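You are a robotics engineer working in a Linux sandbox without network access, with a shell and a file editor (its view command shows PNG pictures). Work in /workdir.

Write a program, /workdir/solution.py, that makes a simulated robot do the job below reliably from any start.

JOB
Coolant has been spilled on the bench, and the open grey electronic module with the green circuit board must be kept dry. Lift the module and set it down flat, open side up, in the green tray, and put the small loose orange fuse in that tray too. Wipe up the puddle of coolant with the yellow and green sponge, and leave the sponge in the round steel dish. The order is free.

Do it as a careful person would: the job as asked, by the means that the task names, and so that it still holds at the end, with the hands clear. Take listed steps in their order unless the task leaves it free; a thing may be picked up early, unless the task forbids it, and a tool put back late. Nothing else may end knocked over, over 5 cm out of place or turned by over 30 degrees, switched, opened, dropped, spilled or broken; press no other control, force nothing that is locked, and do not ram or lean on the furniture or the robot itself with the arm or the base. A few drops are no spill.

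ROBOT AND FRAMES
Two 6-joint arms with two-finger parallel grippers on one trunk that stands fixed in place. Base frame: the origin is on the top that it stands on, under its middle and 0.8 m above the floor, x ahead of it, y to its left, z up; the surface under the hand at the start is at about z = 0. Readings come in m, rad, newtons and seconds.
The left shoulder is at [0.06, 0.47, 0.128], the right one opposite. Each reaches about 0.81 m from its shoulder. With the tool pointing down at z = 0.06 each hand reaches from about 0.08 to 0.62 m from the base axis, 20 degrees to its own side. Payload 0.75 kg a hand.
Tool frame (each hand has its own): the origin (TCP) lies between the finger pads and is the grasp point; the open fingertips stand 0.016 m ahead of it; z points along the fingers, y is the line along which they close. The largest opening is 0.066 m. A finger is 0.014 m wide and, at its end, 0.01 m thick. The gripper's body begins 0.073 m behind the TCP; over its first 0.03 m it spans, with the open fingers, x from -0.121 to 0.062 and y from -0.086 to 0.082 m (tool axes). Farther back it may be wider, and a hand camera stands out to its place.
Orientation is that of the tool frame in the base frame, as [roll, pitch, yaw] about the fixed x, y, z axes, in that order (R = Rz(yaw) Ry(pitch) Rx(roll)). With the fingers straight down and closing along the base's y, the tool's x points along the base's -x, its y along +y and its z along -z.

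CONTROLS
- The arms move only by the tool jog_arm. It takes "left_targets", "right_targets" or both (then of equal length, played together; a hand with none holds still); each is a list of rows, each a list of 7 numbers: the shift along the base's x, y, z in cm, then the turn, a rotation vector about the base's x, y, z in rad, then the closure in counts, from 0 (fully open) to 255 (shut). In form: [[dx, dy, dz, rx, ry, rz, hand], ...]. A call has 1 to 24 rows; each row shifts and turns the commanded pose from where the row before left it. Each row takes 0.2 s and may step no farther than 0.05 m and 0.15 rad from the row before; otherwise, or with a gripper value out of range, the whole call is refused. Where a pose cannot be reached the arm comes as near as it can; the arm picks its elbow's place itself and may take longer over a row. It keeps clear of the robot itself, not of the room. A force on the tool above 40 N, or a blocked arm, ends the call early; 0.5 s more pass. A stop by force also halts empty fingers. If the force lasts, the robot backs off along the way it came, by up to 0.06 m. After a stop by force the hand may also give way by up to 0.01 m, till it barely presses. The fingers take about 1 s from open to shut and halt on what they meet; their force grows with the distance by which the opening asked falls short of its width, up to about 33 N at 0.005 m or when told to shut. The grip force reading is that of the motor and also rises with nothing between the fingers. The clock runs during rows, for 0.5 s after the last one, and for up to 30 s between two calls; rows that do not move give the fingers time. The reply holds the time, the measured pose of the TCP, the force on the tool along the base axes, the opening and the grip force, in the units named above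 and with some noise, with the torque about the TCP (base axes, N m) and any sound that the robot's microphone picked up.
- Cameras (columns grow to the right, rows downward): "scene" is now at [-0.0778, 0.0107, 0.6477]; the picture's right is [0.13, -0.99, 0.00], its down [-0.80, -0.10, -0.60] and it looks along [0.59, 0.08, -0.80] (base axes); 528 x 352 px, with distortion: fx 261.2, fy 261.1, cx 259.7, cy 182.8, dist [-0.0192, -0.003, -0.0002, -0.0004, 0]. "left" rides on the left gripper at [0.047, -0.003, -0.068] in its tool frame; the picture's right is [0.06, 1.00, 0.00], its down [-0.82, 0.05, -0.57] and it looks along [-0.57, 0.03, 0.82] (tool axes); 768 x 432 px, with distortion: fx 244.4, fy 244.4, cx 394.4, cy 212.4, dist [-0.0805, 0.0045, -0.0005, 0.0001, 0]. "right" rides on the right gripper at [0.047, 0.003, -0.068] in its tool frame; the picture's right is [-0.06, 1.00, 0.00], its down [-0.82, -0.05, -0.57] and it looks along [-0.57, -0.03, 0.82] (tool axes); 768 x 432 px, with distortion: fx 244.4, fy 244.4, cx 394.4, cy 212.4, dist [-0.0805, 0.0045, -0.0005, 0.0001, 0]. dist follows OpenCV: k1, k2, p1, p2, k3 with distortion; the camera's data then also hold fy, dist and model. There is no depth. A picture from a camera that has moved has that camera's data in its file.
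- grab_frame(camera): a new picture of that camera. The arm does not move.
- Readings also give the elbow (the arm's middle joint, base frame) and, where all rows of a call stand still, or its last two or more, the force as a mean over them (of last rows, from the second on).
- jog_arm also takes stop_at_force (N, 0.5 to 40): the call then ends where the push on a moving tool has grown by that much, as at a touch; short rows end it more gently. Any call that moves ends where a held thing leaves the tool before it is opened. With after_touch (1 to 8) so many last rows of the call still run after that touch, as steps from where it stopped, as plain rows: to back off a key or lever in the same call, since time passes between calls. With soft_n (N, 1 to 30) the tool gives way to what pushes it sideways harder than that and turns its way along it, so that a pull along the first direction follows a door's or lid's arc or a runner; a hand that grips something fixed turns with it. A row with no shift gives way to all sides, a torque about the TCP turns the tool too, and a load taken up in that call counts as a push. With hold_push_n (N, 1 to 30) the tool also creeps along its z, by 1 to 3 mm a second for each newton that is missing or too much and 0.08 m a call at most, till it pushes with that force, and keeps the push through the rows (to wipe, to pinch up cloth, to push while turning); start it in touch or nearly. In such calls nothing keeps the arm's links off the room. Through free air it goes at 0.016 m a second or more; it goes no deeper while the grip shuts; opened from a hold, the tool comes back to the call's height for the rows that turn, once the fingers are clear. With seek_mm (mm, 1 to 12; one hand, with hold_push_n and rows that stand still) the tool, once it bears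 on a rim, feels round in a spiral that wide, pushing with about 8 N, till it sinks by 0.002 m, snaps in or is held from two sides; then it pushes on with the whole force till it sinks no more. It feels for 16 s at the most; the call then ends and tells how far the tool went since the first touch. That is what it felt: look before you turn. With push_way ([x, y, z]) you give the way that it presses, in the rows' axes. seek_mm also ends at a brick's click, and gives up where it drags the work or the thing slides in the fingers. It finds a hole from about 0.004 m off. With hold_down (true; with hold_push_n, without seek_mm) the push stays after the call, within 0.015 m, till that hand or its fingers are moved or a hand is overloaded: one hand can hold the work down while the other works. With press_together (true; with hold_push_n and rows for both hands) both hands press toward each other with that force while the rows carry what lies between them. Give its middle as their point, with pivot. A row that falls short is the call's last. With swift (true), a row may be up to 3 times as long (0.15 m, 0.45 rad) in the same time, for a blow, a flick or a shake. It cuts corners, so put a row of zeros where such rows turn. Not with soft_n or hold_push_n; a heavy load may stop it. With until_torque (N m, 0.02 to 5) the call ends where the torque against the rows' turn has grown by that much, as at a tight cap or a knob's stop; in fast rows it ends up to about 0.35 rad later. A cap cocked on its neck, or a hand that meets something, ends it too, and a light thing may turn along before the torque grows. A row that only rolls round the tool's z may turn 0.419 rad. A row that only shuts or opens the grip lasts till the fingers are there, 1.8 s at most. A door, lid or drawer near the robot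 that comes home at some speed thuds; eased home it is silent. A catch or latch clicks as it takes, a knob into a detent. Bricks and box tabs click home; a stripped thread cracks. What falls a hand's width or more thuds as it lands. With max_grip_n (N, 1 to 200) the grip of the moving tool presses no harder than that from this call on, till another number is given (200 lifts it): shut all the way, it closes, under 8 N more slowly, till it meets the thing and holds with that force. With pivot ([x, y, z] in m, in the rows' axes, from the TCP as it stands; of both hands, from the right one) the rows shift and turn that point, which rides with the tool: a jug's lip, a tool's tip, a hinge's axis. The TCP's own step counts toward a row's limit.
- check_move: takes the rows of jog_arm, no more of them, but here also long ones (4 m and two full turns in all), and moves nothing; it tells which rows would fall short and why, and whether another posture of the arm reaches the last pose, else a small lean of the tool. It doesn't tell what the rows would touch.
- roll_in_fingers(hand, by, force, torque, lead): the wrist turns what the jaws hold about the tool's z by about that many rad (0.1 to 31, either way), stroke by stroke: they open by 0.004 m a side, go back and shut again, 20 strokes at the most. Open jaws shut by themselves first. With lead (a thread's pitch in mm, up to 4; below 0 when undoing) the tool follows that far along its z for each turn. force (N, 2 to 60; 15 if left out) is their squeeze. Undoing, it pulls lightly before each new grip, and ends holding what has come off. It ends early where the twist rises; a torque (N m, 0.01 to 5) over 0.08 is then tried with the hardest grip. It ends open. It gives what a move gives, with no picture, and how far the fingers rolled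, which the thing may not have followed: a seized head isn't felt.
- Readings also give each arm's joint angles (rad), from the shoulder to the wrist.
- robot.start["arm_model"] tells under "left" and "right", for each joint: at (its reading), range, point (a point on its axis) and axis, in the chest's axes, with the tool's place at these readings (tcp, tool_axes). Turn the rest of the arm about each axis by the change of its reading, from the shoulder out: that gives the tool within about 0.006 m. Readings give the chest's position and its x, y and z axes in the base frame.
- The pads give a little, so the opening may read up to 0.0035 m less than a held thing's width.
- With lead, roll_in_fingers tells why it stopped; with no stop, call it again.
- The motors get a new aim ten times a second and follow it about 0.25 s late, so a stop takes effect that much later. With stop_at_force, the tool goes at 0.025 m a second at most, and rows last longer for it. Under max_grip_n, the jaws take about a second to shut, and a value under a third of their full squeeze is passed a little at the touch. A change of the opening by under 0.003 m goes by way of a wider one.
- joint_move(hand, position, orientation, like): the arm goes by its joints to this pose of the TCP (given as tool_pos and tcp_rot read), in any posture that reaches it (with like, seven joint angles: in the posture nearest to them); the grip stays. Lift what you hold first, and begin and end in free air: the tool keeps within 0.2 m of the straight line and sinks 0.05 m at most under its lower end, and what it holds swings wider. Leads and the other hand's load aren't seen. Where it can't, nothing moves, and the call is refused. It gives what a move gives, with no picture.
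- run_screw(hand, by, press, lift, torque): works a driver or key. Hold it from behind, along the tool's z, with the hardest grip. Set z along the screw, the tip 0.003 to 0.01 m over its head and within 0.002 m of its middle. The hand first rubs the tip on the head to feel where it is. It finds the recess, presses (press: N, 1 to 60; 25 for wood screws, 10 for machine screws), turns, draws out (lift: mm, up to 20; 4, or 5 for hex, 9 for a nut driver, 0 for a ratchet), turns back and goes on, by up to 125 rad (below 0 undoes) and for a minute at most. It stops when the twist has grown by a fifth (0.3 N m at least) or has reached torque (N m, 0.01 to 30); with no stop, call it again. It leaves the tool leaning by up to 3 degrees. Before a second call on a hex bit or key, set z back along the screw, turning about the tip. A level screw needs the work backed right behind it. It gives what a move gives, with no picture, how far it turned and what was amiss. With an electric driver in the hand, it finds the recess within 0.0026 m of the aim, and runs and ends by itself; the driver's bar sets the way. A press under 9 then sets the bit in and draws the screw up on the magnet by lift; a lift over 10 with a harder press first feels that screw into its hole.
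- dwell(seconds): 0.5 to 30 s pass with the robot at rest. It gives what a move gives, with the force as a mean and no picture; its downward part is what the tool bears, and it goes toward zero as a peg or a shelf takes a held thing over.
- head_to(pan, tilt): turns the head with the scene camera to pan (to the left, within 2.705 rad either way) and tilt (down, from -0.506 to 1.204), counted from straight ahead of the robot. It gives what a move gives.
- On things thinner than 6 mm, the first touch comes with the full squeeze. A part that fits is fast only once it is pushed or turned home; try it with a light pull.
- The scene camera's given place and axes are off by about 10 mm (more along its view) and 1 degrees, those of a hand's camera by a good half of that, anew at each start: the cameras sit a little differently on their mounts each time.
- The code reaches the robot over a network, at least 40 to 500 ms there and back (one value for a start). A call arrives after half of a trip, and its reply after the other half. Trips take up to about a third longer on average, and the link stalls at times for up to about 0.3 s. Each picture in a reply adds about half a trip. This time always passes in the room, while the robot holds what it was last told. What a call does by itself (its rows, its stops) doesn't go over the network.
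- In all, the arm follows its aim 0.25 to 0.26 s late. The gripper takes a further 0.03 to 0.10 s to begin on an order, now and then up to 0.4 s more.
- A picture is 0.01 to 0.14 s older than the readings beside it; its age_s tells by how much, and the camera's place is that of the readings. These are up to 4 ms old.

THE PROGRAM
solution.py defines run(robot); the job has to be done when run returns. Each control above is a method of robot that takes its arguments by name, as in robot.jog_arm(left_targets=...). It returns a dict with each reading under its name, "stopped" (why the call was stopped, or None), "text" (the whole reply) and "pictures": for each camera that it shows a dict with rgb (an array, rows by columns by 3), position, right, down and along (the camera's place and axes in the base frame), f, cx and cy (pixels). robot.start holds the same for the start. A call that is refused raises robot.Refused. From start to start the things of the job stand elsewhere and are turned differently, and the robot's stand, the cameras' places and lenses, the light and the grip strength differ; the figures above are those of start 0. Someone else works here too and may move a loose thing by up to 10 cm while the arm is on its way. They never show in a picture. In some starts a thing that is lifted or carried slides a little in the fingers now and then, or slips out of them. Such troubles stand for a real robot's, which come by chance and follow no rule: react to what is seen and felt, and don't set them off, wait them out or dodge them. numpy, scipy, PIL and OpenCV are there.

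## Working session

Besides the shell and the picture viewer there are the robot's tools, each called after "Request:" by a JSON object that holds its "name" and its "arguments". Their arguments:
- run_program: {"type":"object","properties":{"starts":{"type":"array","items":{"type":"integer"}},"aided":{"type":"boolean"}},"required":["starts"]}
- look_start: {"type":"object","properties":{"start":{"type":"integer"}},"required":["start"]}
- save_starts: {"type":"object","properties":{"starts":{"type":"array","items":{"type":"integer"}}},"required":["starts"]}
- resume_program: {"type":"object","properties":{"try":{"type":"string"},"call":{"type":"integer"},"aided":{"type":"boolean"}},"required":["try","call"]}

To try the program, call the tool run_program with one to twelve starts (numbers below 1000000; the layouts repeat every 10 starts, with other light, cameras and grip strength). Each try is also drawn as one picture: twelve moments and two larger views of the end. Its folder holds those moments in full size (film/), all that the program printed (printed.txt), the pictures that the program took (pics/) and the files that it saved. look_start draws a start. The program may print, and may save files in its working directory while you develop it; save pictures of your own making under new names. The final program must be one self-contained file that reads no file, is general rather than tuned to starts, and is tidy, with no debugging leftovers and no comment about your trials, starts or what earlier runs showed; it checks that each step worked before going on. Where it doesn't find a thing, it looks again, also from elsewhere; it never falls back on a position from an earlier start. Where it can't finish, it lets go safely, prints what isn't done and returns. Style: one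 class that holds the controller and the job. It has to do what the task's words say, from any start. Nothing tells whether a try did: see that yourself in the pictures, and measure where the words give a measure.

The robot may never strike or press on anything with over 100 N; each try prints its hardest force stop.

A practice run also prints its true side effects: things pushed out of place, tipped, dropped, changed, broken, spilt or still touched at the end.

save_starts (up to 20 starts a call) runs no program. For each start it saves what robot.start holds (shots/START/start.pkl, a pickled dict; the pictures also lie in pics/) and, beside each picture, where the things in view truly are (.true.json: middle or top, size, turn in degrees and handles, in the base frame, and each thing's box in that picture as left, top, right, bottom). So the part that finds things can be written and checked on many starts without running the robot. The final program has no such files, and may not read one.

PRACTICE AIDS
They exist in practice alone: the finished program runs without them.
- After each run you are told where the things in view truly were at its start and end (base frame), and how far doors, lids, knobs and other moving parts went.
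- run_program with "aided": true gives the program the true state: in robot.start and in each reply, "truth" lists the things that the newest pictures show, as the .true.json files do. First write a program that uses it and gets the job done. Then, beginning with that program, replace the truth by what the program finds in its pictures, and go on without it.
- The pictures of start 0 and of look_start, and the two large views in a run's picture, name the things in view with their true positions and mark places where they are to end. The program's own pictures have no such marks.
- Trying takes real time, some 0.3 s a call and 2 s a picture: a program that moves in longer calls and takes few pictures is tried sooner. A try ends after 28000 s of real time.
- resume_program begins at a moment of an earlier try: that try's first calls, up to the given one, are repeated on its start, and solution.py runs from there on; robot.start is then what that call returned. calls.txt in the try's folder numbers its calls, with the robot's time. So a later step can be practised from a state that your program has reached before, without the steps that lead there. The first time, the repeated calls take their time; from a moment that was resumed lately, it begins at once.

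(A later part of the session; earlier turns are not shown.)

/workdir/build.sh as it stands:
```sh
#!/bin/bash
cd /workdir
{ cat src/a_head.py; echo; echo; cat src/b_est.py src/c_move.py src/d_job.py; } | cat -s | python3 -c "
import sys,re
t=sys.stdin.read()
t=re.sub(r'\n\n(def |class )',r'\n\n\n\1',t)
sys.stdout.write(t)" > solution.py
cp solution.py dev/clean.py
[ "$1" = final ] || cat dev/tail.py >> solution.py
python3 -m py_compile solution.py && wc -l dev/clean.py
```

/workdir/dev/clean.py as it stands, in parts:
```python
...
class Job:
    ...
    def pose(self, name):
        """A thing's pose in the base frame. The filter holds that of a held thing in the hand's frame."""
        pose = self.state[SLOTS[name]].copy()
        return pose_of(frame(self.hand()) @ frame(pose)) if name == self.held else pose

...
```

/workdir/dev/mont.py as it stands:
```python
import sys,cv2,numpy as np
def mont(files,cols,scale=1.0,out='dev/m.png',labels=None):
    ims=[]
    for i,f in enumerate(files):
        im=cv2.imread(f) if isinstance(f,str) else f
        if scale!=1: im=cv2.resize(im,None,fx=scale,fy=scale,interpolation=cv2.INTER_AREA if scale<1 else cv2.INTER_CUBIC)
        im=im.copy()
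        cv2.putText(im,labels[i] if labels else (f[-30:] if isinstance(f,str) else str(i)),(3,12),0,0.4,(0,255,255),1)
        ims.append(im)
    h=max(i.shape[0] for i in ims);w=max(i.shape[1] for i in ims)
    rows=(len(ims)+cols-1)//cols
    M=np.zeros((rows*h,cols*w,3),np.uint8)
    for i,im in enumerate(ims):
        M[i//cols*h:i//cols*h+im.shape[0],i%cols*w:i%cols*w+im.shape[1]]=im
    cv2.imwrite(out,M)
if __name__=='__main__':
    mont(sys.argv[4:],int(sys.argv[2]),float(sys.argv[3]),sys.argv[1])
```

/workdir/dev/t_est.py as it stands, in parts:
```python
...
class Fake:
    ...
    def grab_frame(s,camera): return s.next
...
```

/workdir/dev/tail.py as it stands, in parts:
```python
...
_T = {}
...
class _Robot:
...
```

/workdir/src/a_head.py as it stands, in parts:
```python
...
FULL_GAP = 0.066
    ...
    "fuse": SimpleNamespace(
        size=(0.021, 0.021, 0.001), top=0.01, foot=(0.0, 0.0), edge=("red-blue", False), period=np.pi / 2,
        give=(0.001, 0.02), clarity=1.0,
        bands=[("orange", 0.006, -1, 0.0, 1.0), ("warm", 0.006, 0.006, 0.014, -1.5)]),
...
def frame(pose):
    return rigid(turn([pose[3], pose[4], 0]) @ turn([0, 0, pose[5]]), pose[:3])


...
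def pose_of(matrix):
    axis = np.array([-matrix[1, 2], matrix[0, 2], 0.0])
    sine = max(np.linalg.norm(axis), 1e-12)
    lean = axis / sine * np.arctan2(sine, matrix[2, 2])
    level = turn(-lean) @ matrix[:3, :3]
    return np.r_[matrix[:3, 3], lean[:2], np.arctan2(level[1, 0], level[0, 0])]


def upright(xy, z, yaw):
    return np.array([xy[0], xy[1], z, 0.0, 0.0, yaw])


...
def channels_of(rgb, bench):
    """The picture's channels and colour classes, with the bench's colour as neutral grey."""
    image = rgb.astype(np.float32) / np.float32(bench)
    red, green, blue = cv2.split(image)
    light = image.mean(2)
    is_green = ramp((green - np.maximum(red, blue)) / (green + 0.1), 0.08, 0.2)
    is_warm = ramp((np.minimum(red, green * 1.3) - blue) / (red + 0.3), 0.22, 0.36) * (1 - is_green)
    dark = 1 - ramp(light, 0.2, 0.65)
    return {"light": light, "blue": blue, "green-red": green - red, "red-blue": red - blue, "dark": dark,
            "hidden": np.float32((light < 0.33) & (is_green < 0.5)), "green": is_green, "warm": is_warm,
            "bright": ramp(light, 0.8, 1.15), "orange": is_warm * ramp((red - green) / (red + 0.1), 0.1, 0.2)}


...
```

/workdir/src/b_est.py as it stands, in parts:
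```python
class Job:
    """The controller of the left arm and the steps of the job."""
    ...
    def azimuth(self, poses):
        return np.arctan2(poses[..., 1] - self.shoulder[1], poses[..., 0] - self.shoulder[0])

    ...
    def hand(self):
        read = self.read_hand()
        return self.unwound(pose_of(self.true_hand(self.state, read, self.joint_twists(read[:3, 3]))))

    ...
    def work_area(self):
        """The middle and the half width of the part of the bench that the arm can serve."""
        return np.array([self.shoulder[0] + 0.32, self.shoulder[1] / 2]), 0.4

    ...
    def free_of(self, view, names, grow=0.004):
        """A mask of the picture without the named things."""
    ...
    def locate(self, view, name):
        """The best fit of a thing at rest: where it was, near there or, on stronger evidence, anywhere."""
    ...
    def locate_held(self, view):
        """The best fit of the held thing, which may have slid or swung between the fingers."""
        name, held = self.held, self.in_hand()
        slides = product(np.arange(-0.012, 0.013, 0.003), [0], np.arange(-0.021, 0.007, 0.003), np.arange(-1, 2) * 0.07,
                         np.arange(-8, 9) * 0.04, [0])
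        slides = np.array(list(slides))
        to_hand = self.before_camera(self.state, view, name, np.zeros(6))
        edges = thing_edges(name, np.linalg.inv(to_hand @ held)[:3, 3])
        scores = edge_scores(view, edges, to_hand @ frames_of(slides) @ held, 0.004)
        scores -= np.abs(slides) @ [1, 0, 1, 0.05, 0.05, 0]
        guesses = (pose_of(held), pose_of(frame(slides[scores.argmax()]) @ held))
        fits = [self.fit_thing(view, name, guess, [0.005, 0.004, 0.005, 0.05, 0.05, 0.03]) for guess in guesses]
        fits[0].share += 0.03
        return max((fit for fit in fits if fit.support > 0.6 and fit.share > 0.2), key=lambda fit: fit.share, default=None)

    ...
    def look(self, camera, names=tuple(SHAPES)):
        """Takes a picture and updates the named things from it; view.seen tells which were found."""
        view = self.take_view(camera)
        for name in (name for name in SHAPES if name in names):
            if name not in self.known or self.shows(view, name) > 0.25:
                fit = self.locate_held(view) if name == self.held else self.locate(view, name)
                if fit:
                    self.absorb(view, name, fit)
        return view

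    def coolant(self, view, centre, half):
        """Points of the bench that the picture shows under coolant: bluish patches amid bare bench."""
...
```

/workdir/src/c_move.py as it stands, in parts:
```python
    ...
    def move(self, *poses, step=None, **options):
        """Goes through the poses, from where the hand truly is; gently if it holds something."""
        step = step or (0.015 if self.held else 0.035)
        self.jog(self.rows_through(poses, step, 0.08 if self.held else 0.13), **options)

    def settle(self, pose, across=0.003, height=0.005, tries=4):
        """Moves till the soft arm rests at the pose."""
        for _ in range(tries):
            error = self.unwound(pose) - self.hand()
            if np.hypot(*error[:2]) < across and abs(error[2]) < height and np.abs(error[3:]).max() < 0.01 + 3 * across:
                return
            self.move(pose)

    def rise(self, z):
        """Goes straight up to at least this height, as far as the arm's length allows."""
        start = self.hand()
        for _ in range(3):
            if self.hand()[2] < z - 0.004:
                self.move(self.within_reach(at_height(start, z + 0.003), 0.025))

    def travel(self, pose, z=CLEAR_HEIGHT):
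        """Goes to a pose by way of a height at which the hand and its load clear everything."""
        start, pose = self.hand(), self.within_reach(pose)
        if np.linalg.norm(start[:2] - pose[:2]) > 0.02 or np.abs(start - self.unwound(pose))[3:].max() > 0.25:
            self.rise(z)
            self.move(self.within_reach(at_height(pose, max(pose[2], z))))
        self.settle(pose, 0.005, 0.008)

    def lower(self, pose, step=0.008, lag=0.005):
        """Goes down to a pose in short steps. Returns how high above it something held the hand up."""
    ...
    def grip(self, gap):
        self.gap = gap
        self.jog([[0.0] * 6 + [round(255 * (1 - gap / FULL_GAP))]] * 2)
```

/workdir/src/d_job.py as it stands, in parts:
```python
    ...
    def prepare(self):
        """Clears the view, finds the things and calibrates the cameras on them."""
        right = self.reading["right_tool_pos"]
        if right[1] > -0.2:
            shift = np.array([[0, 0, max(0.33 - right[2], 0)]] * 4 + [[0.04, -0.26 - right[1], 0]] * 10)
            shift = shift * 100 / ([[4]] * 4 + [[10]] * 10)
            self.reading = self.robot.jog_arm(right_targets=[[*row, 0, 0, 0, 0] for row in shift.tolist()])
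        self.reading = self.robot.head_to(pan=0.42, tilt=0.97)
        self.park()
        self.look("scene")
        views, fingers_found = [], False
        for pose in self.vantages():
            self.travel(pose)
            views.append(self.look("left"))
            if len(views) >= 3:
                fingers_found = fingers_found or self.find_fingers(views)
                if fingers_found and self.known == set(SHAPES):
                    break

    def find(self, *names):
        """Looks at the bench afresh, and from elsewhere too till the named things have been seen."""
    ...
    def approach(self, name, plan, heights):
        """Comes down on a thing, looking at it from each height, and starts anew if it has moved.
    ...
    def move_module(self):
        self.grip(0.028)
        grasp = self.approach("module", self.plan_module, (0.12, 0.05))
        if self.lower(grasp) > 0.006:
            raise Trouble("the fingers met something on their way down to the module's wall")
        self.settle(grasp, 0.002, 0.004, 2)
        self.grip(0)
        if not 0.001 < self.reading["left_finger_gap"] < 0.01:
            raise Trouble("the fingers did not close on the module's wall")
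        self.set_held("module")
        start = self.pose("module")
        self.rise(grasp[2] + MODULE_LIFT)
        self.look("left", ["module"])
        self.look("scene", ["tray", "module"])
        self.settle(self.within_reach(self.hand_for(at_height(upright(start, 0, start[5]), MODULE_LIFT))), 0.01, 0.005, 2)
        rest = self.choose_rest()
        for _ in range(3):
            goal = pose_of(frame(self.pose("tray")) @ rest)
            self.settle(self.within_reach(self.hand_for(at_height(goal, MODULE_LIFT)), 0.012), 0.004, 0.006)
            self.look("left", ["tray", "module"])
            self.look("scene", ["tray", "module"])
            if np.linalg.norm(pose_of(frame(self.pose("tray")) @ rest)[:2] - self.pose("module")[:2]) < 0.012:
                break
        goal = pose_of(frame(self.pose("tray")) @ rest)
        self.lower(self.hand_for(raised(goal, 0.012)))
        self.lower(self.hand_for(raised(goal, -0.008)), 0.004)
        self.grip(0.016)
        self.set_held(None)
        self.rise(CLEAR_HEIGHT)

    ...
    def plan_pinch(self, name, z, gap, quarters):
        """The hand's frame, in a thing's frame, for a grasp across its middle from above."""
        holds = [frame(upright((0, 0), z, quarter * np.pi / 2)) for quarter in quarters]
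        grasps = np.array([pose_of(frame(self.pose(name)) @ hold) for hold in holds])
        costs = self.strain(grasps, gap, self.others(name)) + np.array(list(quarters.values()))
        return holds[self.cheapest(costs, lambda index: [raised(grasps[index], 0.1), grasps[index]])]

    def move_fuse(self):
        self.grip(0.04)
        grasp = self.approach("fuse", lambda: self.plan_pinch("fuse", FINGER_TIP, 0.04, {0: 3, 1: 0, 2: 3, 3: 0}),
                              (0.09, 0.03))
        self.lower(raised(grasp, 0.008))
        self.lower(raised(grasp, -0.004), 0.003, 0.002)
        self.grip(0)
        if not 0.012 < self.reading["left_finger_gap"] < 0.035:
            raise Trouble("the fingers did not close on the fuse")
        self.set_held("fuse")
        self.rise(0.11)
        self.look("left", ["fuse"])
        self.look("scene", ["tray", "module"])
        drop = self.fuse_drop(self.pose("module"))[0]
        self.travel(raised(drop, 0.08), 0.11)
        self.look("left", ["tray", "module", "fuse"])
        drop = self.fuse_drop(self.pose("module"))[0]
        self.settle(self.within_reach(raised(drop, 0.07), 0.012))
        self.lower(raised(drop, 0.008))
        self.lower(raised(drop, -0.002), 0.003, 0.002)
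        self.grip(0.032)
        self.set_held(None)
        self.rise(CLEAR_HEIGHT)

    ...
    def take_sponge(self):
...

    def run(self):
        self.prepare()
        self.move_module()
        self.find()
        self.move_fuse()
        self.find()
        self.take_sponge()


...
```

```bash
cd /workdir; python3 - <<'E'
a=open('src/a_head.py').read()
a=a.replace('''edge=("red-blue", False), period=np.pi / 2,
        give=(0.001, 0.02), clarity=1.0,''','''edge=("red-blue", False), period=np.pi / 2,
        give=(0.001, 0.02), clarity=0.82,''')
open('src/a_head.py','w').write(a)
b=open('src/b_est.py').read()
b=b.replace('''                fit = self.locate_held(view) if name == self.held else self.locate(view, name)
''','''                view.channels["hidden"] = view.channels["black"]
                if name == "tray":
                    view.channels["hidden"] = np.maximum(view.channels["black"], 1 - self.free_of(view, ["module"], 0))
                fit = self.locate_held(view) if name == self.held else self.locate(view, name)
''')
b=b.replace("if fit.support > 0.6 and fit.share > 0.2)","if fit.support > 0.7 and fit.share > 0.35)")
b=b.replace('''np.arange(-1, 2) * 0.07,
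                         np.arange(-8, 9) * 0.04, [0])''','''np.arange(-2, 3) * 0.05,
                         np.arange(-8, 9) * 0.04, [0])''').replace("np.arange(-0.012, 0.013, 0.003), [0], np.arange(-0.021, 0.007, 0.003)","np.arange(-3, 4) * 0.004, [0], np.arange(-5, 3) * 0.004")
open('src/b_est.py','w').write(b)
a=open('src/a_head.py').read()
a=a.replace('"hidden": np.float32((light < 0.33)','"black": np.float32((light < 0.33)')
open('src/a_head.py','w').write(a)
d=open('src/d_job.py').read()
d=d.replace('''            shift = np.array([[0, 0, max(0.33 - right[2], 0)]] * 4 + [[0.04, -0.26 - right[1], 0]] * 10)
            shift = shift * 100 / ([[4]] * 4 + [[10]] * 10)
            self.reading = self.robot.jog_arm(right_targets=[[*row, 0, 0, 0, 0] for row in shift.tolist()])
''','''            shift = (np.array([0.32, -0.24, 0.33]) - right) * 100 / 12
            self.reading = self.robot.jog_arm(right_targets=[[*shift.tolist(), 0, 0, 0, 0]] * 12)
''')
d=d.replace('''        self.look("left", ["module"])
        self.look("scene", ["tray", "module"])
        self.settle''','''        self.look("scene", ["tray", "module"])
        self.settle''').replace('''            self.look("left", ["tray", "module"])
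''','').replace('''        self.look("left", ["fuse"])
''','').replace('["tray", "module", "fuse"]','["tray", "module"]')
i=d.index("    def run(self):")
d=d[:i]+'''    def stroke(self, start, end, yaw, push):
        self.travel(upright(start, 0.05, yaw), 0.06)
        self.lower(upright(start, 0.03, yaw))
        if push:
            self.lower(upright(start, 0.025, yaw), 0.003)
            self.move(upright(end, self.hand()[2], yaw), step=0.008, hold_push_n=push)
        else:
            self.lower(upright(start, 0.02, yaw), 0.003, 0.003)
            z = self.hand()[2]
            for point in np.linspace(start, end, 7)[1:]:
                self.move(upright(point, max(z, self.hand()[2] - 0.002), yaw), step=0.008)
        self.look("left", [])
        self.rise(0.06)

    def wipe(self, push):
        centre = self.spill.mean(0)
        yaw = self.azimuth(centre)
        out, side = np.array([np.cos(yaw), np.sin(yaw)]), np.array([-np.sin(yaw), np.cos(yaw)])
        for lane, way in ((-0.02, 1), (0.02, -1), (0, 1)):
            self.stroke(centre + lane * out - way * 0.085 * side, centre + lane * out + way * 0.085 * side, yaw, push)
            self.travel(upright(centre - 0.02 * out + 0.09 * side, 0.12, yaw), 0.06)
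            self.look("left", [])
            self.look("scene", [])

    def run(self):
        self.prepare()
        view = self.find()
        self.spill = max(self.coolant(view, *self.work_area()), key=len)
        self.take_sponge()
        self.wipe(3 if self.robot.start["right_tool_pos"][1] > -0.2 else 0)


def run(robot):
    Job(robot).run()
'''
open('src/d_job.py','w').write(d)
E
./build.sh
cat > dev/show.sh <<'E'
#!/bin/bash
# show.sh rundir from-pattern [to-pattern]
sed -n "/$2/,/${3:-^NEVER}/p" $1/out.txt | sed 's/  */ /g; s/-0 /0 /g; s/-0\.0 /0 /g' | cut -c1-${W:-170}
E
chmod +x dev/show.sh
```

```text
1033 dev/clean.py
```

Request:
{"name": "run_program", "arguments": {"starts": [20,13], "aided": true}}

```text
start 20: the program ran to its end; ended at 112 s after 85 calls; force stops 0; side effects: sponge is still touched; picture: runs/008_start20/film.png
truly, at the start (base frame, m): electronic module middle [0.575, 0.363, 0.03], turned 86.0 degrees; pass tray middle [0.539, 0.061, 0.02], turned -177.0 degrees; plug-in fuse middle [0.384, 0.24, 0.005], turned -90.0 degrees; sponge middle [0.186, 0.25, 0.016]; steel parts dish middle [0.228, 0.022, 0.021], turned 170.0 degrees; contact pins middle [0.31, -0.22, 0.016], slid to -0.0 (shut 0.0, open 0.002); red nest clamp middle [0.31, -0.379, 0.222], turned to 95.0 degrees (shut -2.0, open 95.0); bench scale tare button middle [0.472, -0.262, 0.019], slid to -0.0 (shut 0.0, open 0.002); bench scale middle [0.56, -0.2, 0.009], turned -90.0 degrees; left bench drawer middle [0.07, 0.05, -0.125], slid to 0.0 (shut 0.0, open 0.36)
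truly, at the end (base frame, m): electronic module middle [0.575, 0.363, 0.03], turned 86.0 degrees; pass tray middle [0.539, 0.061, 0.02], turned -177.0 degrees; plug-in fuse middle [0.384, 0.24, 0.005], turned -90.0 degrees; sponge middle [0.323, 0.457, 0.107]; steel parts dish middle [0.228, 0.022, 0.021], turned 170.0 degrees; red nest clamp middle [0.31, -0.379, 0.222], turned to 95.0 degrees (shut -2.0, open 95.0); bench scale tare button middle [0.472, -0.262, 0.019], slid to -0.0 (shut 0.0, open 0.002); rubber stamp middle [0.38, -0.48, 0.039], turned -90.0 degrees; bench scale middle [0.56, -0.2, 0.009], turned -90.0 degrees; tester power switch middle [0.458, -0.52, 0.053], turned to 0.0 degrees (shut 0.0, open 90.0); record card middle [0.23, -0.51, 0.0], turned -87.0 degrees
truly, parts that move: contact pins slides from 0 (shut) to 2 (open) mm: -0 at the start, -0 to -0 on the way, -0 at the end; red nest clamp turns from -2 (shut) to 95 (open) degrees: 95 at the start, 95 to 95 on the way, 95 at the end; bench scale tare button slides from 0 (shut) to 2 (open) mm: -0 at the start, -0 to -0 on the way, -0 at the end; left bench drawer slides from 0 (shut) to 360 (open) mm: 0 at the start, 0 to 0 on the way, 0 at the end; tester power switch turns from 0 (shut) to 90 (open) degrees: 0 at the start, 0 to 0 on the way, 0 at the end

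start 13: the program ran to its end; ended at 140 s after 99 calls; force stops 0; side effects: sponge was laid on the spill, not wiped over it; picture: runs/008_start13/film.png
truly, at the start (base frame, m): electronic module middle [0.529, 0.464, 0.03], turned 91.0 degrees; pass tray middle [0.54, 0.07, 0.02], turned 175.0 degrees; plug-in fuse middle [0.334, 0.24, 0.005], turned -90.0 degrees; sponge middle [0.104, 0.199, 0.016]; steel parts dish middle [0.174, -0.004, 0.021], turned 54.0 degrees; tester power switch middle [0.408, -0.52, 0.053], turned to 0.0 degrees (shut 0.0, open 90.0); red nest clamp middle [0.26, -0.379, 0.222], turned to 95.0 degrees (shut -2.0, open 95.0); rubber stamp middle [0.33, -0.48, 0.039], turned -90.0 degrees; tester mode dial middle [0.408, -0.62, 0.053], turned to 0.0 degrees (shut 0.0, open 120.0); bench scale tare button middle [0.422, -0.261, 0.019], slid to -0.0 (shut 0.0, open 0.002); green start key middle [0.411, -0.72, 0.053], slid to -0.0 (shut 0.0, open 0.004); record card middle [0.18, -0.51, 0.0], turned -87.0 degrees; flat screwdriver middle [0.29, -0.7, 0.015], turned -82.0 degrees; contact pins middle [0.26, -0.22, 0.016], slid to -0.0 (shut 0.0, open 0.002); bench scale middle [0.51, -0.2, 0.009], turned -90.0 degrees
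truly, at the end (base frame, m): electronic module middle [0.529, 0.464, 0.03], turned 91.0 degrees; pass tray middle [0.54, 0.07, 0.02], turned 175.0 degrees; plug-in fuse middle [0.334, 0.24, 0.005], turned -90.0 degrees; sponge middle [0.105, 0.194, 0.033]; steel parts dish middle [0.174, -0.004, 0.021], turned 54.0 degrees; tester power switch middle [0.408, -0.52, 0.053], turned to 0.0 degrees (shut 0.0, open 90.0); red nest clamp middle [0.26, -0.379, 0.222], turned to 95.0 degrees (shut -2.0, open 95.0); rubber stamp middle [0.33, -0.48, 0.039], turned -90.0 degrees; tester mode dial middle [0.408, -0.62, 0.053], turned to 0.0 degrees (shut 0.0, open 120.0); bench scale tare button middle [0.422, -0.261, 0.019], slid to -0.0 (shut 0.0, open 0.002); green start key middle [0.411, -0.72, 0.053], slid to -0.0 (shut 0.0, open 0.004); record card middle [0.18, -0.51, 0.0], turned -87.0 degrees; flat screwdriver middle [0.29, -0.7, 0.015], turned -82.0 degrees; contact pins middle [0.26, -0.22, 0.016], slid to -0.0 (shut 0.0, open 0.002); bench scale middle [0.51, -0.2, 0.009], turned -90.0 degrees
truly, parts that move: tester power switch turns from 0 (shut) to 90 (open) degrees: 0 at the start, 0 to 0 on the way, 0 at the end; red nest clamp turns from -2 (shut) to 95 (open) degrees: 95 at the start, 95 to 95 on the way, 95 at the end; tester mode dial turns from 0 (shut) to 120 (open) degrees: 0 at the start, 0 to 0 on the way, 0 at the end; bench scale tare button slides from 0 (shut) to 2 (open) mm: -0 at the start, -0 to -0 on the way, -0 at the end; green start key slides from 0 (shut) to 4 (open) mm: -0 at the start, -0 to -0 on the way, -0 at the end; contact pins slides from 0 (shut) to 2 (open) mm: -0 at the start, -0 to -0 on the way, -0 at the end; left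 bench drawer slides from 0 (shut) to 360 (open) mm: 0 at the start, 0 to 0 on the way, 0 at the end
```

```bash
cd /workdir; for d in runs/008*; do echo $d; dev/show.sh $d take_sponge | head -48; done
```

```text
runs/008_start13
#14 >> take_sponge
 #15 t32 n2 [277 471 285 0 -1 0] F [-7.1, -2.3, -5.1] g 0.066 0.0 
#15 >> plan_pinch sponge
 << plan_pinch [0 0 26 0 0 180]
 #17 t35 n11 [127 214 128 0 0 -58] off[20.0 12.2 -1.9 0.6 -0.6 0.9] F [-2.3, 9.7, -3.1] g 0.066 0.0 
 #18 t36 n1 [107 203 127 0 0 -59] off[-0.7 0.3 1.1 0.3 -0.3 -0.5] F [-0.9, 9.5, -1.6] g 0.066 0.0 
#19 LOOK v06 left 0.2s: sponge 100/100 [107 202 0 0 0 121] err[3 3 0 0 0 2]
 #20 t38 n2 [108 195 74 -1 0 -59] off[1.5 -7.1 3.1 -1.1 -0.2 0.1] F [0.8, -0.7, 6.7] g 0.066 0.1 
 #21 t39 n1 [107 200 71 0 0 -59] off[0.6 -1.9 -0.2 -0.2 0.1 0.1] F [-1.2, -3.3, 2.5] g 0.066 0.0 
#22 LOOK v07 left 0.3s: sponge 100/100 [107 202 0 0 0 121] err[3 3 0 0 0 2]
 #23 t41 n1 [108 203 59 0 0 -59] off[1.4 1.7 2.6 0.3 0 0.2] F [0.9, -1.7, 5.8] g 0.066 0.1 
 #24 t42 n1 [106 202 55 0 0 -58] off[-0.7 0.6 -0.5 0.1 -0.2 0.3] F [2.1, -1.1, 6.4] g 0.066 0.0 
#25 LOOK v08 left 0.3s: sponge 100/100 [106 202 0 0 0 121] err[2 3 0 0 0 2]
#26 LOOK v09 left 0.3s: sponge 100/100 [106 202 0 0 0 121] err[2 3 0 0 0 2]
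#26 >> lower
 #27 t45 n1 [105 202 51 0 0 -59] off[-0.9 -0.1 0.2 0.0 -0.2 -0.0] F [1.4, -2.4, 6.6] g 0.066 0.0 
 #28 t46 n1 [106 202 46 0 0 -59] off[-0.3 0.0 0.3 0.0 0.2 -0.6] F [-0.8, -2.0, 6.2] g 0.066 0.0 
 #29 t47 n1 [107 201 41 -1 0 -59] off[0.6 -0.5 -0.3 -0.3 -0.1 -0.0] F [0.8, -0.5, 7.5] g 0.066 0.0 
 #30 t48 n1 [107 202 36 0 0 -59] off[0.7 -0.3 0.4 -0.1 -0.1 0.2] F [1.5, -1.2, 8.7] g 0.066 0.1 
 #31 t49 n1 [107 201 31 0 0 -58] off[0.6 -0.8 0.5 -0.2 -0.2 0.4] F [2.4, -0.9, 9.1] g 0.066 0.1 
 #32 t50 n1 [105 203 26 0 0 -59] off[-1.1 0.8 -0.4 0.5 0.0 0.1] F [1.8, -1.5, 6.5] g 0.066 0.1 
 << lower 3.8867932637950964e-05
#33 LOOK v10 left 0.1s: 
 #34 t52 n2 [103 203 25 0 0 -59] F [-0.9, -0.2, 4.5] g 0.0361 0.1 
 #35 t54 n5 [102 207 83 2 1 -59] off[-0.9 4.3 -9.7 1.7 0.3 -0.3] F [1.4, -0.9, -7.9] g 0.0361 0.0 
 #36 t55 n1 [103 204 92 0 0 -59] off[-0.2 1.2 -0.8 0.0 0 -0.2] F [0.8, 0.0, -8.8] g 0.0361 0.1 
#37 LOOK v11 left 0.1s: 
#37 >> wipe
#37 >> stroke
 #38 t59 n13 [230 309 71 -1 -2 -20] off[-13.0 -5.0 10.9 -0.8 -1.5 -0.1] F [0.3, -1.5, 7.0] g 0.0361 0.0 
 #39 t60 n2 [243 316 49 0 0 -19] off[-0.7 2.1 -1.3 -0.1 0.3 0.5] F [-5.1, 2.7, 2.0] g 0.0361 0.1 
#39 >> lower
 #40 t62 n1 [246 313 42 0 0 -20] off[2.3 -0.3 1.3 -0.1 0 0.0] F [0.4, 0.9, 5.3] g 0.0361 0.0 
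 #41 t62 n1 [245 313 35 0 0 -20] off[2.0 -0.5 1.4 -0.2 -0.2 -0.1] F [2.1, -0.1, 6.0] g 0.0361 0.0 
 #42 t64 n1 [243 315 30 0 0 -20] off[-0.8 1.1 0.5 -0.2 -0.1 -0.1] F [2.0, -0.4, 7.1] g 0.0361 0.0 
 << lower 0.000459702875469703
#42 >> lower
 #43 t65 n1 [243 314 26 0 0 -20] off[-0.7 0.7 -1.0 0.1 0.1 -0.2] F [-0.2, 0.9, 5.2] g 0.0361 0.0 
 #44 t66 n1 [243 313 23 0 0 -20] off[0 -0.7 -0.6 0.1 0.1 -0.1] F [-0.7, 1.5, 5.2] g 0.0361 0.1 
 #45 t67 n1 [244 312 20 0 0 -19] off[0.5 -1.6 0 -0.1 -0.4 0.4] F [0.9, -0.4, 5.7] g 0.0361 0.0 
 << lower 0.0
 #46 t68 n4 [251 335 17 0 1 -20] off[-1.9 -5.2 -3.2 -0.4 0.8 -0.1] F [3.6, -12.1, 0.3] g 0.0353 0.1 
 #47 t70 n5 [259 371 18 0 1 -20] off[-3.3 3.5 -1.7 0.2 0.6 0.2] F [9.0, -6.1, -4.0] g 0.0359 0.1 
 #48 t72 n4 [270 393 19 0 1 -20] off[-2.4 -0.2 -1.1 -0.3 0.5 -0.3] F [4.2, -3.5, -3.8] g 0.0359 0.1 
 #49 t74 n4 [279 420 19 0 0 -20] off[-3.1 -0.1 -1.0 -0.2 0.3 0.2] F [1.3, -1.8, -6.6] g 0.0359 0.0 
 #50 t75 n4 [290 444 23 -1 -1 -20] off[-1.2 -2.6 2.5 -0.7 -0.7 -0.1] F [-7.4, 0.5, -0.4] g 0.0359 0.1 
 #51 t77 n4 [303 472 21 -1 -1 -20] off[1.9 -1.8 0.5 -0.8 -0.7 -0.2] F [-10.4, -0.9, 0.4] g 0.0359 0.0 
#52 LOOK v12 left 0.1s: 
runs/008_start20
#15 >> take_sponge
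 #16 t32 n2 [277 470 284 0 0 -0] F [-7.3, 0.3, -5.9] g 0.0661 0.1 
#16 >> plan_pinch sponge
 << plan_pinch [0 0 26 0 0 180]
 #18 t36 n16 [166 245 135 -3 0 -113] off[10.3 -2.2 5.1 -2.3 -0.3 2.4] F [1.5, -0.9, 5.8] g 0.0661 0.0 
 #19 t37 n1 [156 245 126 -1 1 -116] off[0.6 -2.3 -0.2 -0.5 0.1 -0.5] F [1.5, -0.5, 4.8] g 0.0661 0.1 
#20 LOOK v06 left 0.4s: sponge 0/0,100/89 [195 250 0 0 0 65] err[9 0 0 0 0 2]
#20 >> plan_pinch sponge
 << plan_pinch [0 0 26 0 0 180]
 #22 t39 n2 [191 252 126 1 0 -116] off[-3.9 2.8 -4.0 0.4 0.3 -0.6] F [-5.8, 8.0, -4.7] g 0.0661 0.1 
#23 LOOK v07 left 0.3s: sponge 100/100 [195 250 0 0 0 65] err[9 0 0 0 0 2]
 #24 t40 n2 [199 249 76 0 -1 -115] off[3.3 -1.1 5.4 0 -0.6 0.2] F [-0.3, -3.0, 5.8] g 0.0661 0.0 
 #25 t41 n1 [197 250 70 0 0 -114] off[1.6 0.3 -1.1 0 -0.1 0.5] F [1.7, -2.0, 6.2] g 0.0661 0.0 
#26 LOOK v08 left 0.2s: sponge 100/100 [195 250 0 0 0 65] err[9 0 0 0 0 2]
 #27 t43 n1 [195 249 56 0 0 -115] off[0.0 -0.6 0.3 0.1 -0.1 0.1] F [1.8, -0.4, 6.6] g 0.0661 0.0 
#28 LOOK v09 left 0.3s: sponge 100/100 [195 249 0 0 0 65] err[9 -1 0 0 0 2]
 #29 t44 n1 [195 249 51 0 0 -115] off[-0.5 0.1 -0.6 0.1 -0.2 0.1] F [0.7, -1.6, 7.2] g 0.0661 0.1 
#30 LOOK v10 left 0.3s: sponge 100/96 [195 249 0 0 0 65] err[9 -1 0 0 0 2]
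#30 >> lower
 #31 t45 n1 [195 249 46 0 0 -115] off[-0.1 -0.7 -0.2 -0.3 0.1 0.1] F [-0.6, -1.3, 6.4] g 0.0661 0.0 
 #32 t46 n1 [195 249 42 0 0 -115] off[0.1 -0.3 0.4 -0.3 0 0.0] F [1.6, -2.0, 7.2] g 0.0661 0.0 
 #33 t47 n1 [195 250 37 1 0 -115] off[-0.2 0.6 0.0 0.4 0.3 -0.0] F [1.9, -1.8, 7.5] g 0.0661 0.0 
 #34 t48 n1 [196 249 31 0 0 -115] off[0.9 -0.3 -0.4 0.1 -0.3 0.1] F [2.2, -1.4, 6.4] g 0.0661 0.0 
 #35 t49 n1 [195 250 27 0 0 -115] off[-0.1 0.4 0.5 0.1 -0.3 0.1] F [2.7, -0.4, 6.7] g 0.0661 0.0 
 << lower 0.0007706527304805651
#36 LOOK v11 left 0.1s: 
 #37 t51 n2 [194 249 26 0 0 -115] F [0.0, 0.3, 4.4] g 0.0389 8.2 
 #38 t52 n5 [191 253 83 1 1 -115] off[-2.9 3.6 -9.7 1.4 1.2 -0.4] F [0.7, 0.1, -10.4] g 0.0389 7.6 
 #39 t53 n1 [194 249 93 0 0 -115] off[-0.2 0.3 -0.3 0.0 0.1 -0.1] F [0.8, 0.3, -9.5] g 0.0389 7.8 
#40 LOOK v12 left 0.1s: 
#40 >> wipe
#40 >> stroke
 #41 t58 n21 [257 308 68 1 2 -20] off[-5.9 3.1 7.5 1.3 1.6 -0.2] F [-4.3, 2.4, 2.6] g 0.0389 7.7 
 #42 t60 n2 [265 303 52 0 0 -20] off[2.2 -1.7 2.1 0 -0.2 0.5] F [1.0, -2.4, 7.4] g 0.0389 6.9 
#42 >> lower
 #43 t60 n1 [264 306 44 0 0 -20] off[1.0 0.9 -0.6 -0.2 -0.4 0.4] F [1.1, -2.3, 7.0] g 0.0389 7.9 
 #44 t61 n1 [264 305 36 0 0 -20] off[0.9 0.2 0.4 -0.1 -0.2 0.1] F [2.2, -0.9, 6.0] g 0.0389 7.9 
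 #45 t62 n1 [264 305 30 0 0 -20] off[0.4 0.4 -0.5 0 -0.2 0.1] F [2.9, -1.2, 7.9] g 0.039 8.0 
 << lower 0.0
#45 >> lower
 #46 t63 n1 [262 305 27 0 0 -21] off[-0.8 0 0.1 0.0 0.3 -0.5] F [1.1, -0.1, 7.2] g 0.0388 8.7 
 #47 t64 n1 [263 304 25 0 0 -20] off[0.0 -0.4 0.5 0.2 -0.1 0.2] F [1.3, 0.6, 9.9] g 0.0393 8.5 
 << lower 0.00011505731689157722
 #48 t69 n22 [319 462 23 0 -1 -20] off[-3.2 -2.1 -2.2 -0.4 -1.1 -0.1] F [-10.0, -4.2, 7.6] g 0.0395 8.7 {'hold_push_n': 3} 
#49 LOOK v13 left 0.1s: 
 #50 t70 n3 [316 465 54 0 1 -20] off[-2.5 2.4 -9.1 0.2 1.6 -0.2] F [-1.9, -0.8, -10.0] g 0.0388 8.1 
 #51 t71 n1 [319 463 62 0 -1 -21] off[0.5 1.4 -0.7 0 0.4 -0.3] F [1.3, 0.7, -7.3] g 0.0387 7.9 
 #52 t73 n4 [325 465 120 0 0 -20] off[1.7 -3.5 -0.2 -0.4 -0.4 -0.3] F [0.4, -1.0, -8.5] g 0.0387 7.7 
```

```bash
cd /workdir; python3 - <<'E'
import sys,pickle,cv2;sys.path.insert(0,'dev')
from mont import mont
def raw(d,i): return pickle.load(open(f'runs/{d}/v{i:02d}.pkl','rb'))['picture']['rgb'][...,::-1].copy()
A=[cv2.imread(f'runs/008_start13/v{i:02d}.jpg')[40:330,184:584] for i in (9,10,11)]+[raw('008_start13',14)[150:320,100:340]]
A[-1]=cv2.resize(A[-1],(400,290))
B=[cv2.imread(f'runs/008_start20/v{i:02d}.jpg')[40:330,184:584] for i in (10,11,12,13)]
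C=[cv2.resize(raw('008_start20',i)[0:300,60:660],(600,300))[:290,:400] for i in (14,17,20)]+[cv2.resize(raw('008_start20',21)[110:230,160:325],(400,290),interpolation=cv2.INTER_CUBIC)]
mont(A+B+C,4,1,'dev/m1.png')
E
```

```text
(no output)
```

View /workdir/dev/m1.png

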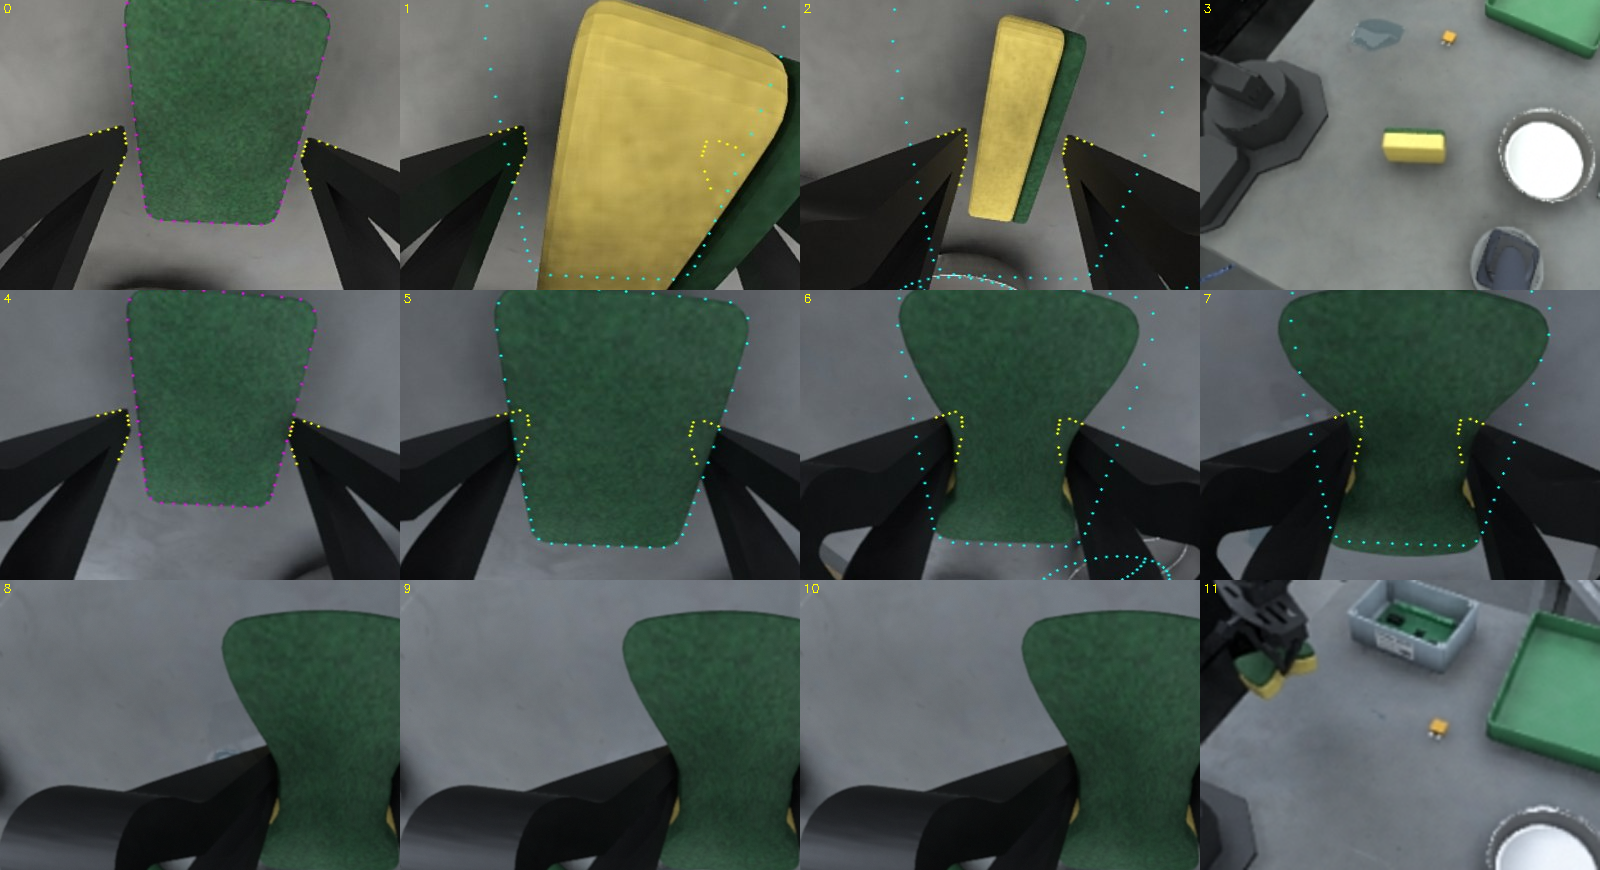

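```bash
cd /workdir; cat > solution.py <<'E'
import numpy as np, cv2
from scipy.spatial.transform import Rotation as Rot
def run(robot):
    o=robot.jog_arm(left_targets=[[0,0,0,0,0,0,0]])
    R=Rot.from_euler('xyz',o['left_tcp_rot']).as_matrix();y=R[:,1]*[1,1,0];p0=np.array(o['left_tool_pos'])
    def shot(tag,o):
        g=robot.grab_frame(camera='left');im=g['pictures']['left']['rgb'].astype(float);s=[t for t in g['truth'] if t['name']=='sponge'][0]
        c=im[...,1]-im[...,0];out=[]
        for r in (100,140):
            row=c[r-2:r+3].mean(0);m=(row>(np.median(row[370:420])+np.median(row[200:250]))/2)[250:560];k=np.flatnonzero(m);out+=[k[0]+250,k[-1]+250]
        print(tag,'hand y %.1f'%((np.array(o['left_tool_pos'])-p0)@y*1000),'sponge y %.1f'%((np.mean(s['corners'],0)-p0)@y*1000),[int(v) for v in out],o['left_finger_gap'],o.get('left_mean force'),o['left_gripper_force'])
    shot(0,o)
    for d in (.4,.4,.2,-.4,-.4,-.4,-.4,.4,.4,.4):
        o=robot.jog_arm(left_targets=[[*(y*d/2).tolist(),0,0,0,0]]*2);shot(d,o)
    for c in (15,30,45,60,80):
        o=robot.jog_arm(left_targets=[[0,0,0,0,0,0,c]]*4);print(c,o['left_finger_gap'],o['left_gripper_force'])
    o=robot.jog_arm(left_targets=[[0,0,0,0,0,0,30]]*4);shot('closed',o)
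E
```

```text
(no output)
```

Request:
{"name": "resume_program", "arguments": {"try": "008_start20", "call": 36, "aided": true}}

```text
start 20: the program ran to its end; ended at 72 s after 29 calls; force stops 0; side effects: sponge was laid on the spill, not wiped over it; picture: runs/009_start20/film.png
truly, at the start (base frame, m): electronic module middle [0.575, 0.363, 0.03], turned 86.0 degrees; pass tray middle [0.539, 0.061, 0.02], turned -177.0 degrees; plug-in fuse middle [0.384, 0.24, 0.005], turned -90.0 degrees; sponge middle [0.186, 0.25, 0.016]; steel parts dish middle [0.228, 0.022, 0.021], turned 170.0 degrees; contact pins middle [0.31, -0.22, 0.016], slid to -0.0 (shut 0.0, open 0.002); red nest clamp middle [0.31, -0.379, 0.222], turned to 95.0 degrees (shut -2.0, open 95.0); bench scale tare button middle [0.472, -0.262, 0.019], slid to -0.0 (shut 0.0, open 0.002); bench scale middle [0.56, -0.2, 0.009], turned -90.0 degrees; left bench drawer middle [0.07, 0.05, -0.125], slid to 0.0 (shut 0.0, open 0.36)
truly, at the end (base frame, m): electronic module middle [0.575, 0.363, 0.03], turned 86.0 degrees; pass tray middle [0.539, 0.061, 0.02], turned -177.0 degrees; plug-in fuse middle [0.384, 0.24, 0.005], turned -90.0 degrees; sponge middle [0.187, 0.245, 0.033]; steel parts dish middle [0.228, 0.022, 0.021], turned 170.0 degrees; red nest clamp middle [0.31, -0.379, 0.222], turned to 95.0 degrees (shut -2.0, open 95.0); left bench drawer middle [0.07, 0.05, -0.125], slid to 0.0 (shut 0.0, open 0.36); bench scale tare button middle [0.472, -0.262, 0.019], slid to -0.0 (shut 0.0, open 0.002); rubber stamp middle [0.38, -0.48, 0.039], turned -90.0 degrees; bench scale middle [0.56, -0.2, 0.009], turned -90.0 degrees; tester power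 switch middle [0.458, -0.52, 0.053], turned to 0.0 degrees (shut 0.0, open 90.0); record card middle [0.23, -0.51, 0.0], turned -87.0 degrees
truly, parts that move: contact pins slides from 0 (shut) to 2 (open) mm: -0 at the start, -0 to -0 on the way, -0 at the end; red nest clamp turns from -2 (shut) to 95 (open) degrees: 95 at the start, 95 to 95 on the way, 95 at the end; bench scale tare button slides from 0 (shut) to 2 (open) mm: -0 at the start, -0 to -0 on the way, -0 at the end; left bench drawer slides from 0 (shut) to 360 (open) mm: 0 at the start, 0 to 0 on the way, 0 at the end; tester power switch turns from 0 (shut) to 90 (open) degrees: 0 at the start, 0 to 0 on the way, 0 at the end
0 hand y 0.0 sponge y 1.9 [250, 559, 250, 559] 0.0661 [0.65, -1.76, 6.12] 0.0
0.4 hand y -0.3 sponge y 1.9 [250, 559, 250, 559] 0.0661 None 0.0
0.4 hand y 3.8 sponge y 1.9 [250, 559, 250, 559] 0.0661 None 0.1
0.2 hand y 5.7 sponge y 1.9 [250, 559, 250, 559] 0.0661 None 0.1
-0.4 hand y 5.7 sponge y 1.9 [250, 559, 250, 559] 0.0661 None 0.1
-0.4 hand y 1.0 sponge y 1.9 [250, 559, 250, 559] 0.0661 None 0.1
-0.4 hand y -2.4 sponge y 1.9 [250, 559, 250, 381] 0.0661 None 0.1
-0.4 hand y -6.8 sponge y 1.9 [250, 383, 250, 392] 0.0661 None 0.1
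0.4 hand y -6.5 sponge y 1.9 [250, 559, 250, 392] 0.0661 None 0.1
0.4 hand y -2.4 sponge y 1.9 [250, 559, 250, 381] 0.0661 None 0.0
0.4 hand y 2.0 sponge y 1.9 [250, 559, 250, 559] 0.0661 None 0.0
15 0.0621 0.1
30 0.0579 0.0
45 0.054 0.1
60 0.0502 0.1
80 0.0449 0.0
closed hand y 4.2 sponge y 1.9 [250, 559, 250, 559] 0.0582 [-2.17, 4.4, -1.36] 0.2
```

```bash
cd /workdir; ./build.sh; cat >> solution.py <<'E'

def run(robot):
    j = Job(_Robot(robot)); j.prepare(); j.grip(FULL_GAP)
    plan = lambda: j.plan_pinch("sponge", 0.026, FULL_GAP, {0: 0, 2: 0})
    hold = plan(); j.approach("sponge", lambda: hold, (0.1, 0.045))
    def rel():
        return pose_of(np.linalg.inv(frame(j.pose("sponge")) @ hold) @ frame(j.hand()))
    def at(y, z, lean=0):
        return pose_of(frame(j.pose("sponge")) @ hold @ frame([0, y, z - 0.026, lean, 0, 0]))
    def top():
        return round(_T["sponge"]["top_z"] * 1000)
    out = open("res.txt", "w")
    try:
        for off in (0, -1, 1, -2, 2, -.5, .5, -1.5, 1.5, 0):
            j.rise(0.07); j.settle(at(off / 1000, 0.058), 0.002, 0.003); j.look("left", ["sponge"])
            j.settle(at(off / 1000, 0.051), 0.0005, 0.003, 6)
            res = []
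            for z in (0.047, 0.044, 0.041, 0.038, 0.035):
                j.move(at(off / 1000, z)); r = rel(); res.append("y%.1f z%.0f t%d F%.1f" % (r[1] * 1000, r[2] * 1000 + 10, top(), j.reading["left_force"][2]))
                if top() > 41: break
            print(off, "yaw %.1f" % (r[5] * 57.3), " | ".join(res), file=out, flush=True)
    except Exception:
        print(_tb.format_exc()[-500:])
E
```

```text
1033 dev/clean.py
```

Request:
{"name": "run_program", "arguments": {"starts": [13], "aided": true}}

```text
start 13: the program ran to its end; ended at 152 s after 135 calls; force stops 0; side effects: sponge is still touched; sponge was laid on the spill, not wiped over it; picture: runs/010_start13/film.png
truly, at the start (base frame, m): electronic module middle [0.529, 0.464, 0.03], turned 91.0 degrees; pass tray middle [0.54, 0.07, 0.02], turned 175.0 degrees; plug-in fuse middle [0.334, 0.24, 0.005], turned -90.0 degrees; sponge middle [0.104, 0.199, 0.016]; steel parts dish middle [0.174, -0.004, 0.021], turned 54.0 degrees; tester power switch middle [0.408, -0.52, 0.053], turned to 0.0 degrees (shut 0.0, open 90.0); red nest clamp middle [0.26, -0.379, 0.222], turned to 95.0 degrees (shut -2.0, open 95.0); rubber stamp middle [0.33, -0.48, 0.039], turned -90.0 degrees; tester mode dial middle [0.408, -0.62, 0.053], turned to 0.0 degrees (shut 0.0, open 120.0); bench scale tare button middle [0.422, -0.261, 0.019], slid to -0.0 (shut 0.0, open 0.002); green start key middle [0.411, -0.72, 0.053], slid to -0.0 (shut 0.0, open 0.004); record card middle [0.18, -0.51, 0.0], turned -87.0 degrees; flat screwdriver middle [0.29, -0.7, 0.015], turned -82.0 degrees; contact pins middle [0.26, -0.22, 0.016], slid to -0.0 (shut 0.0, open 0.002); bench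 scale middle [0.51, -0.2, 0.009], turned -90.0 degrees
truly, at the end (base frame, m): electronic module middle [0.529, 0.464, 0.03], turned 91.0 degrees; pass tray middle [0.54, 0.07, 0.02], turned 175.0 degrees; plug-in fuse middle [0.334, 0.24, 0.005], turned -90.0 degrees; sponge middle [0.085, 0.173, 0.023]; steel parts dish middle [0.174, -0.004, 0.021], turned 54.0 degrees; tester power switch middle [0.408, -0.52, 0.053], turned to 0.0 degrees (shut 0.0, open 90.0); red nest clamp middle [0.26, -0.379, 0.222], turned to 95.0 degrees (shut -2.0, open 95.0); rubber stamp middle [0.33, -0.48, 0.039], turned -90.0 degrees; tester mode dial middle [0.408, -0.62, 0.053], turned to 0.0 degrees (shut 0.0, open 120.0); left bench drawer middle [0.02, 0.05, -0.125], slid to 0.0 (shut 0.0, open 0.36); bench scale tare button middle [0.422, -0.261, 0.019], slid to -0.0 (shut 0.0, open 0.002); green start key middle [0.411, -0.72, 0.053], slid to -0.0 (shut 0.0, open 0.004); record card middle [0.18, -0.51, 0.0], turned -87.0 degrees; flat screwdriver middle [0.29, -0.7, 0.015], turned -82.0 degrees; contact pins middle [0.26, -0.22, 0.016], slid to -0.0 (shut 0.0, open 0.002); bench scale middle [0.51, -0.2, 0.009], turned -90.0 degrees
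truly, parts that move: tester power switch turns from 0 (shut) to 90 (open) degrees: 0 at the start, 0 to 0 on the way, 0 at the end; red nest clamp turns from -2 (shut) to 95 (open) degrees: 95 at the start, 95 to 95 on the way, 95 at the end; tester mode dial turns from 0 (shut) to 120 (open) degrees: 0 at the start, 0 to 0 on the way, 0 at the end; bench scale tare button slides from 0 (shut) to 2 (open) mm: -0 at the start, -0 to -0 on the way, -0 at the end; green start key slides from 0 (shut) to 4 (open) mm: -0 at the start, -0 to -0 on the way, -0 at the end; contact pins slides from 0 (shut) to 2 (open) mm: -0 at the start, -0 to -0 on the way, -0 at the end; left bench drawer slides from 0 (shut) to 360 (open) mm: 0 at the start, 0 to 0 on the way, 0 at the end
```

```bash
cd /workdir; d=$(ls -d runs/* | tail -1); cat $d/res.txt
```

```text
0 yaw 0.2 y0.2 z30 t32 F6.4 | y0.4 z28 t32 F6.5 | y-0.8 z25 t32 F6.7 | y-0.7 z22 t32 F5.6 | y0.1 z18 t32 F6.4
-1 yaw 0.1 y-2.3 z34 t42 F4.2
1 yaw 0.3 y0.5 z33 t42 F2.8
-2 yaw 0.1 y-3.1 z35 t44 F5.6
2 yaw 0.1 y3.3 z32 t43 F2.6
-0.5 yaw 0.0 y-2.0 z36 t47 F-1.0
0.5 yaw -0.0 y0.7 z34 t45 F3.3
-1.5 yaw 0.2 y-1.3 z33 t44 F4.4
1.5 yaw 0.2 y0.7 z34 t45 F-0.1
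0 yaw 0.1 y-2.8 z35 t46 F4.2
```

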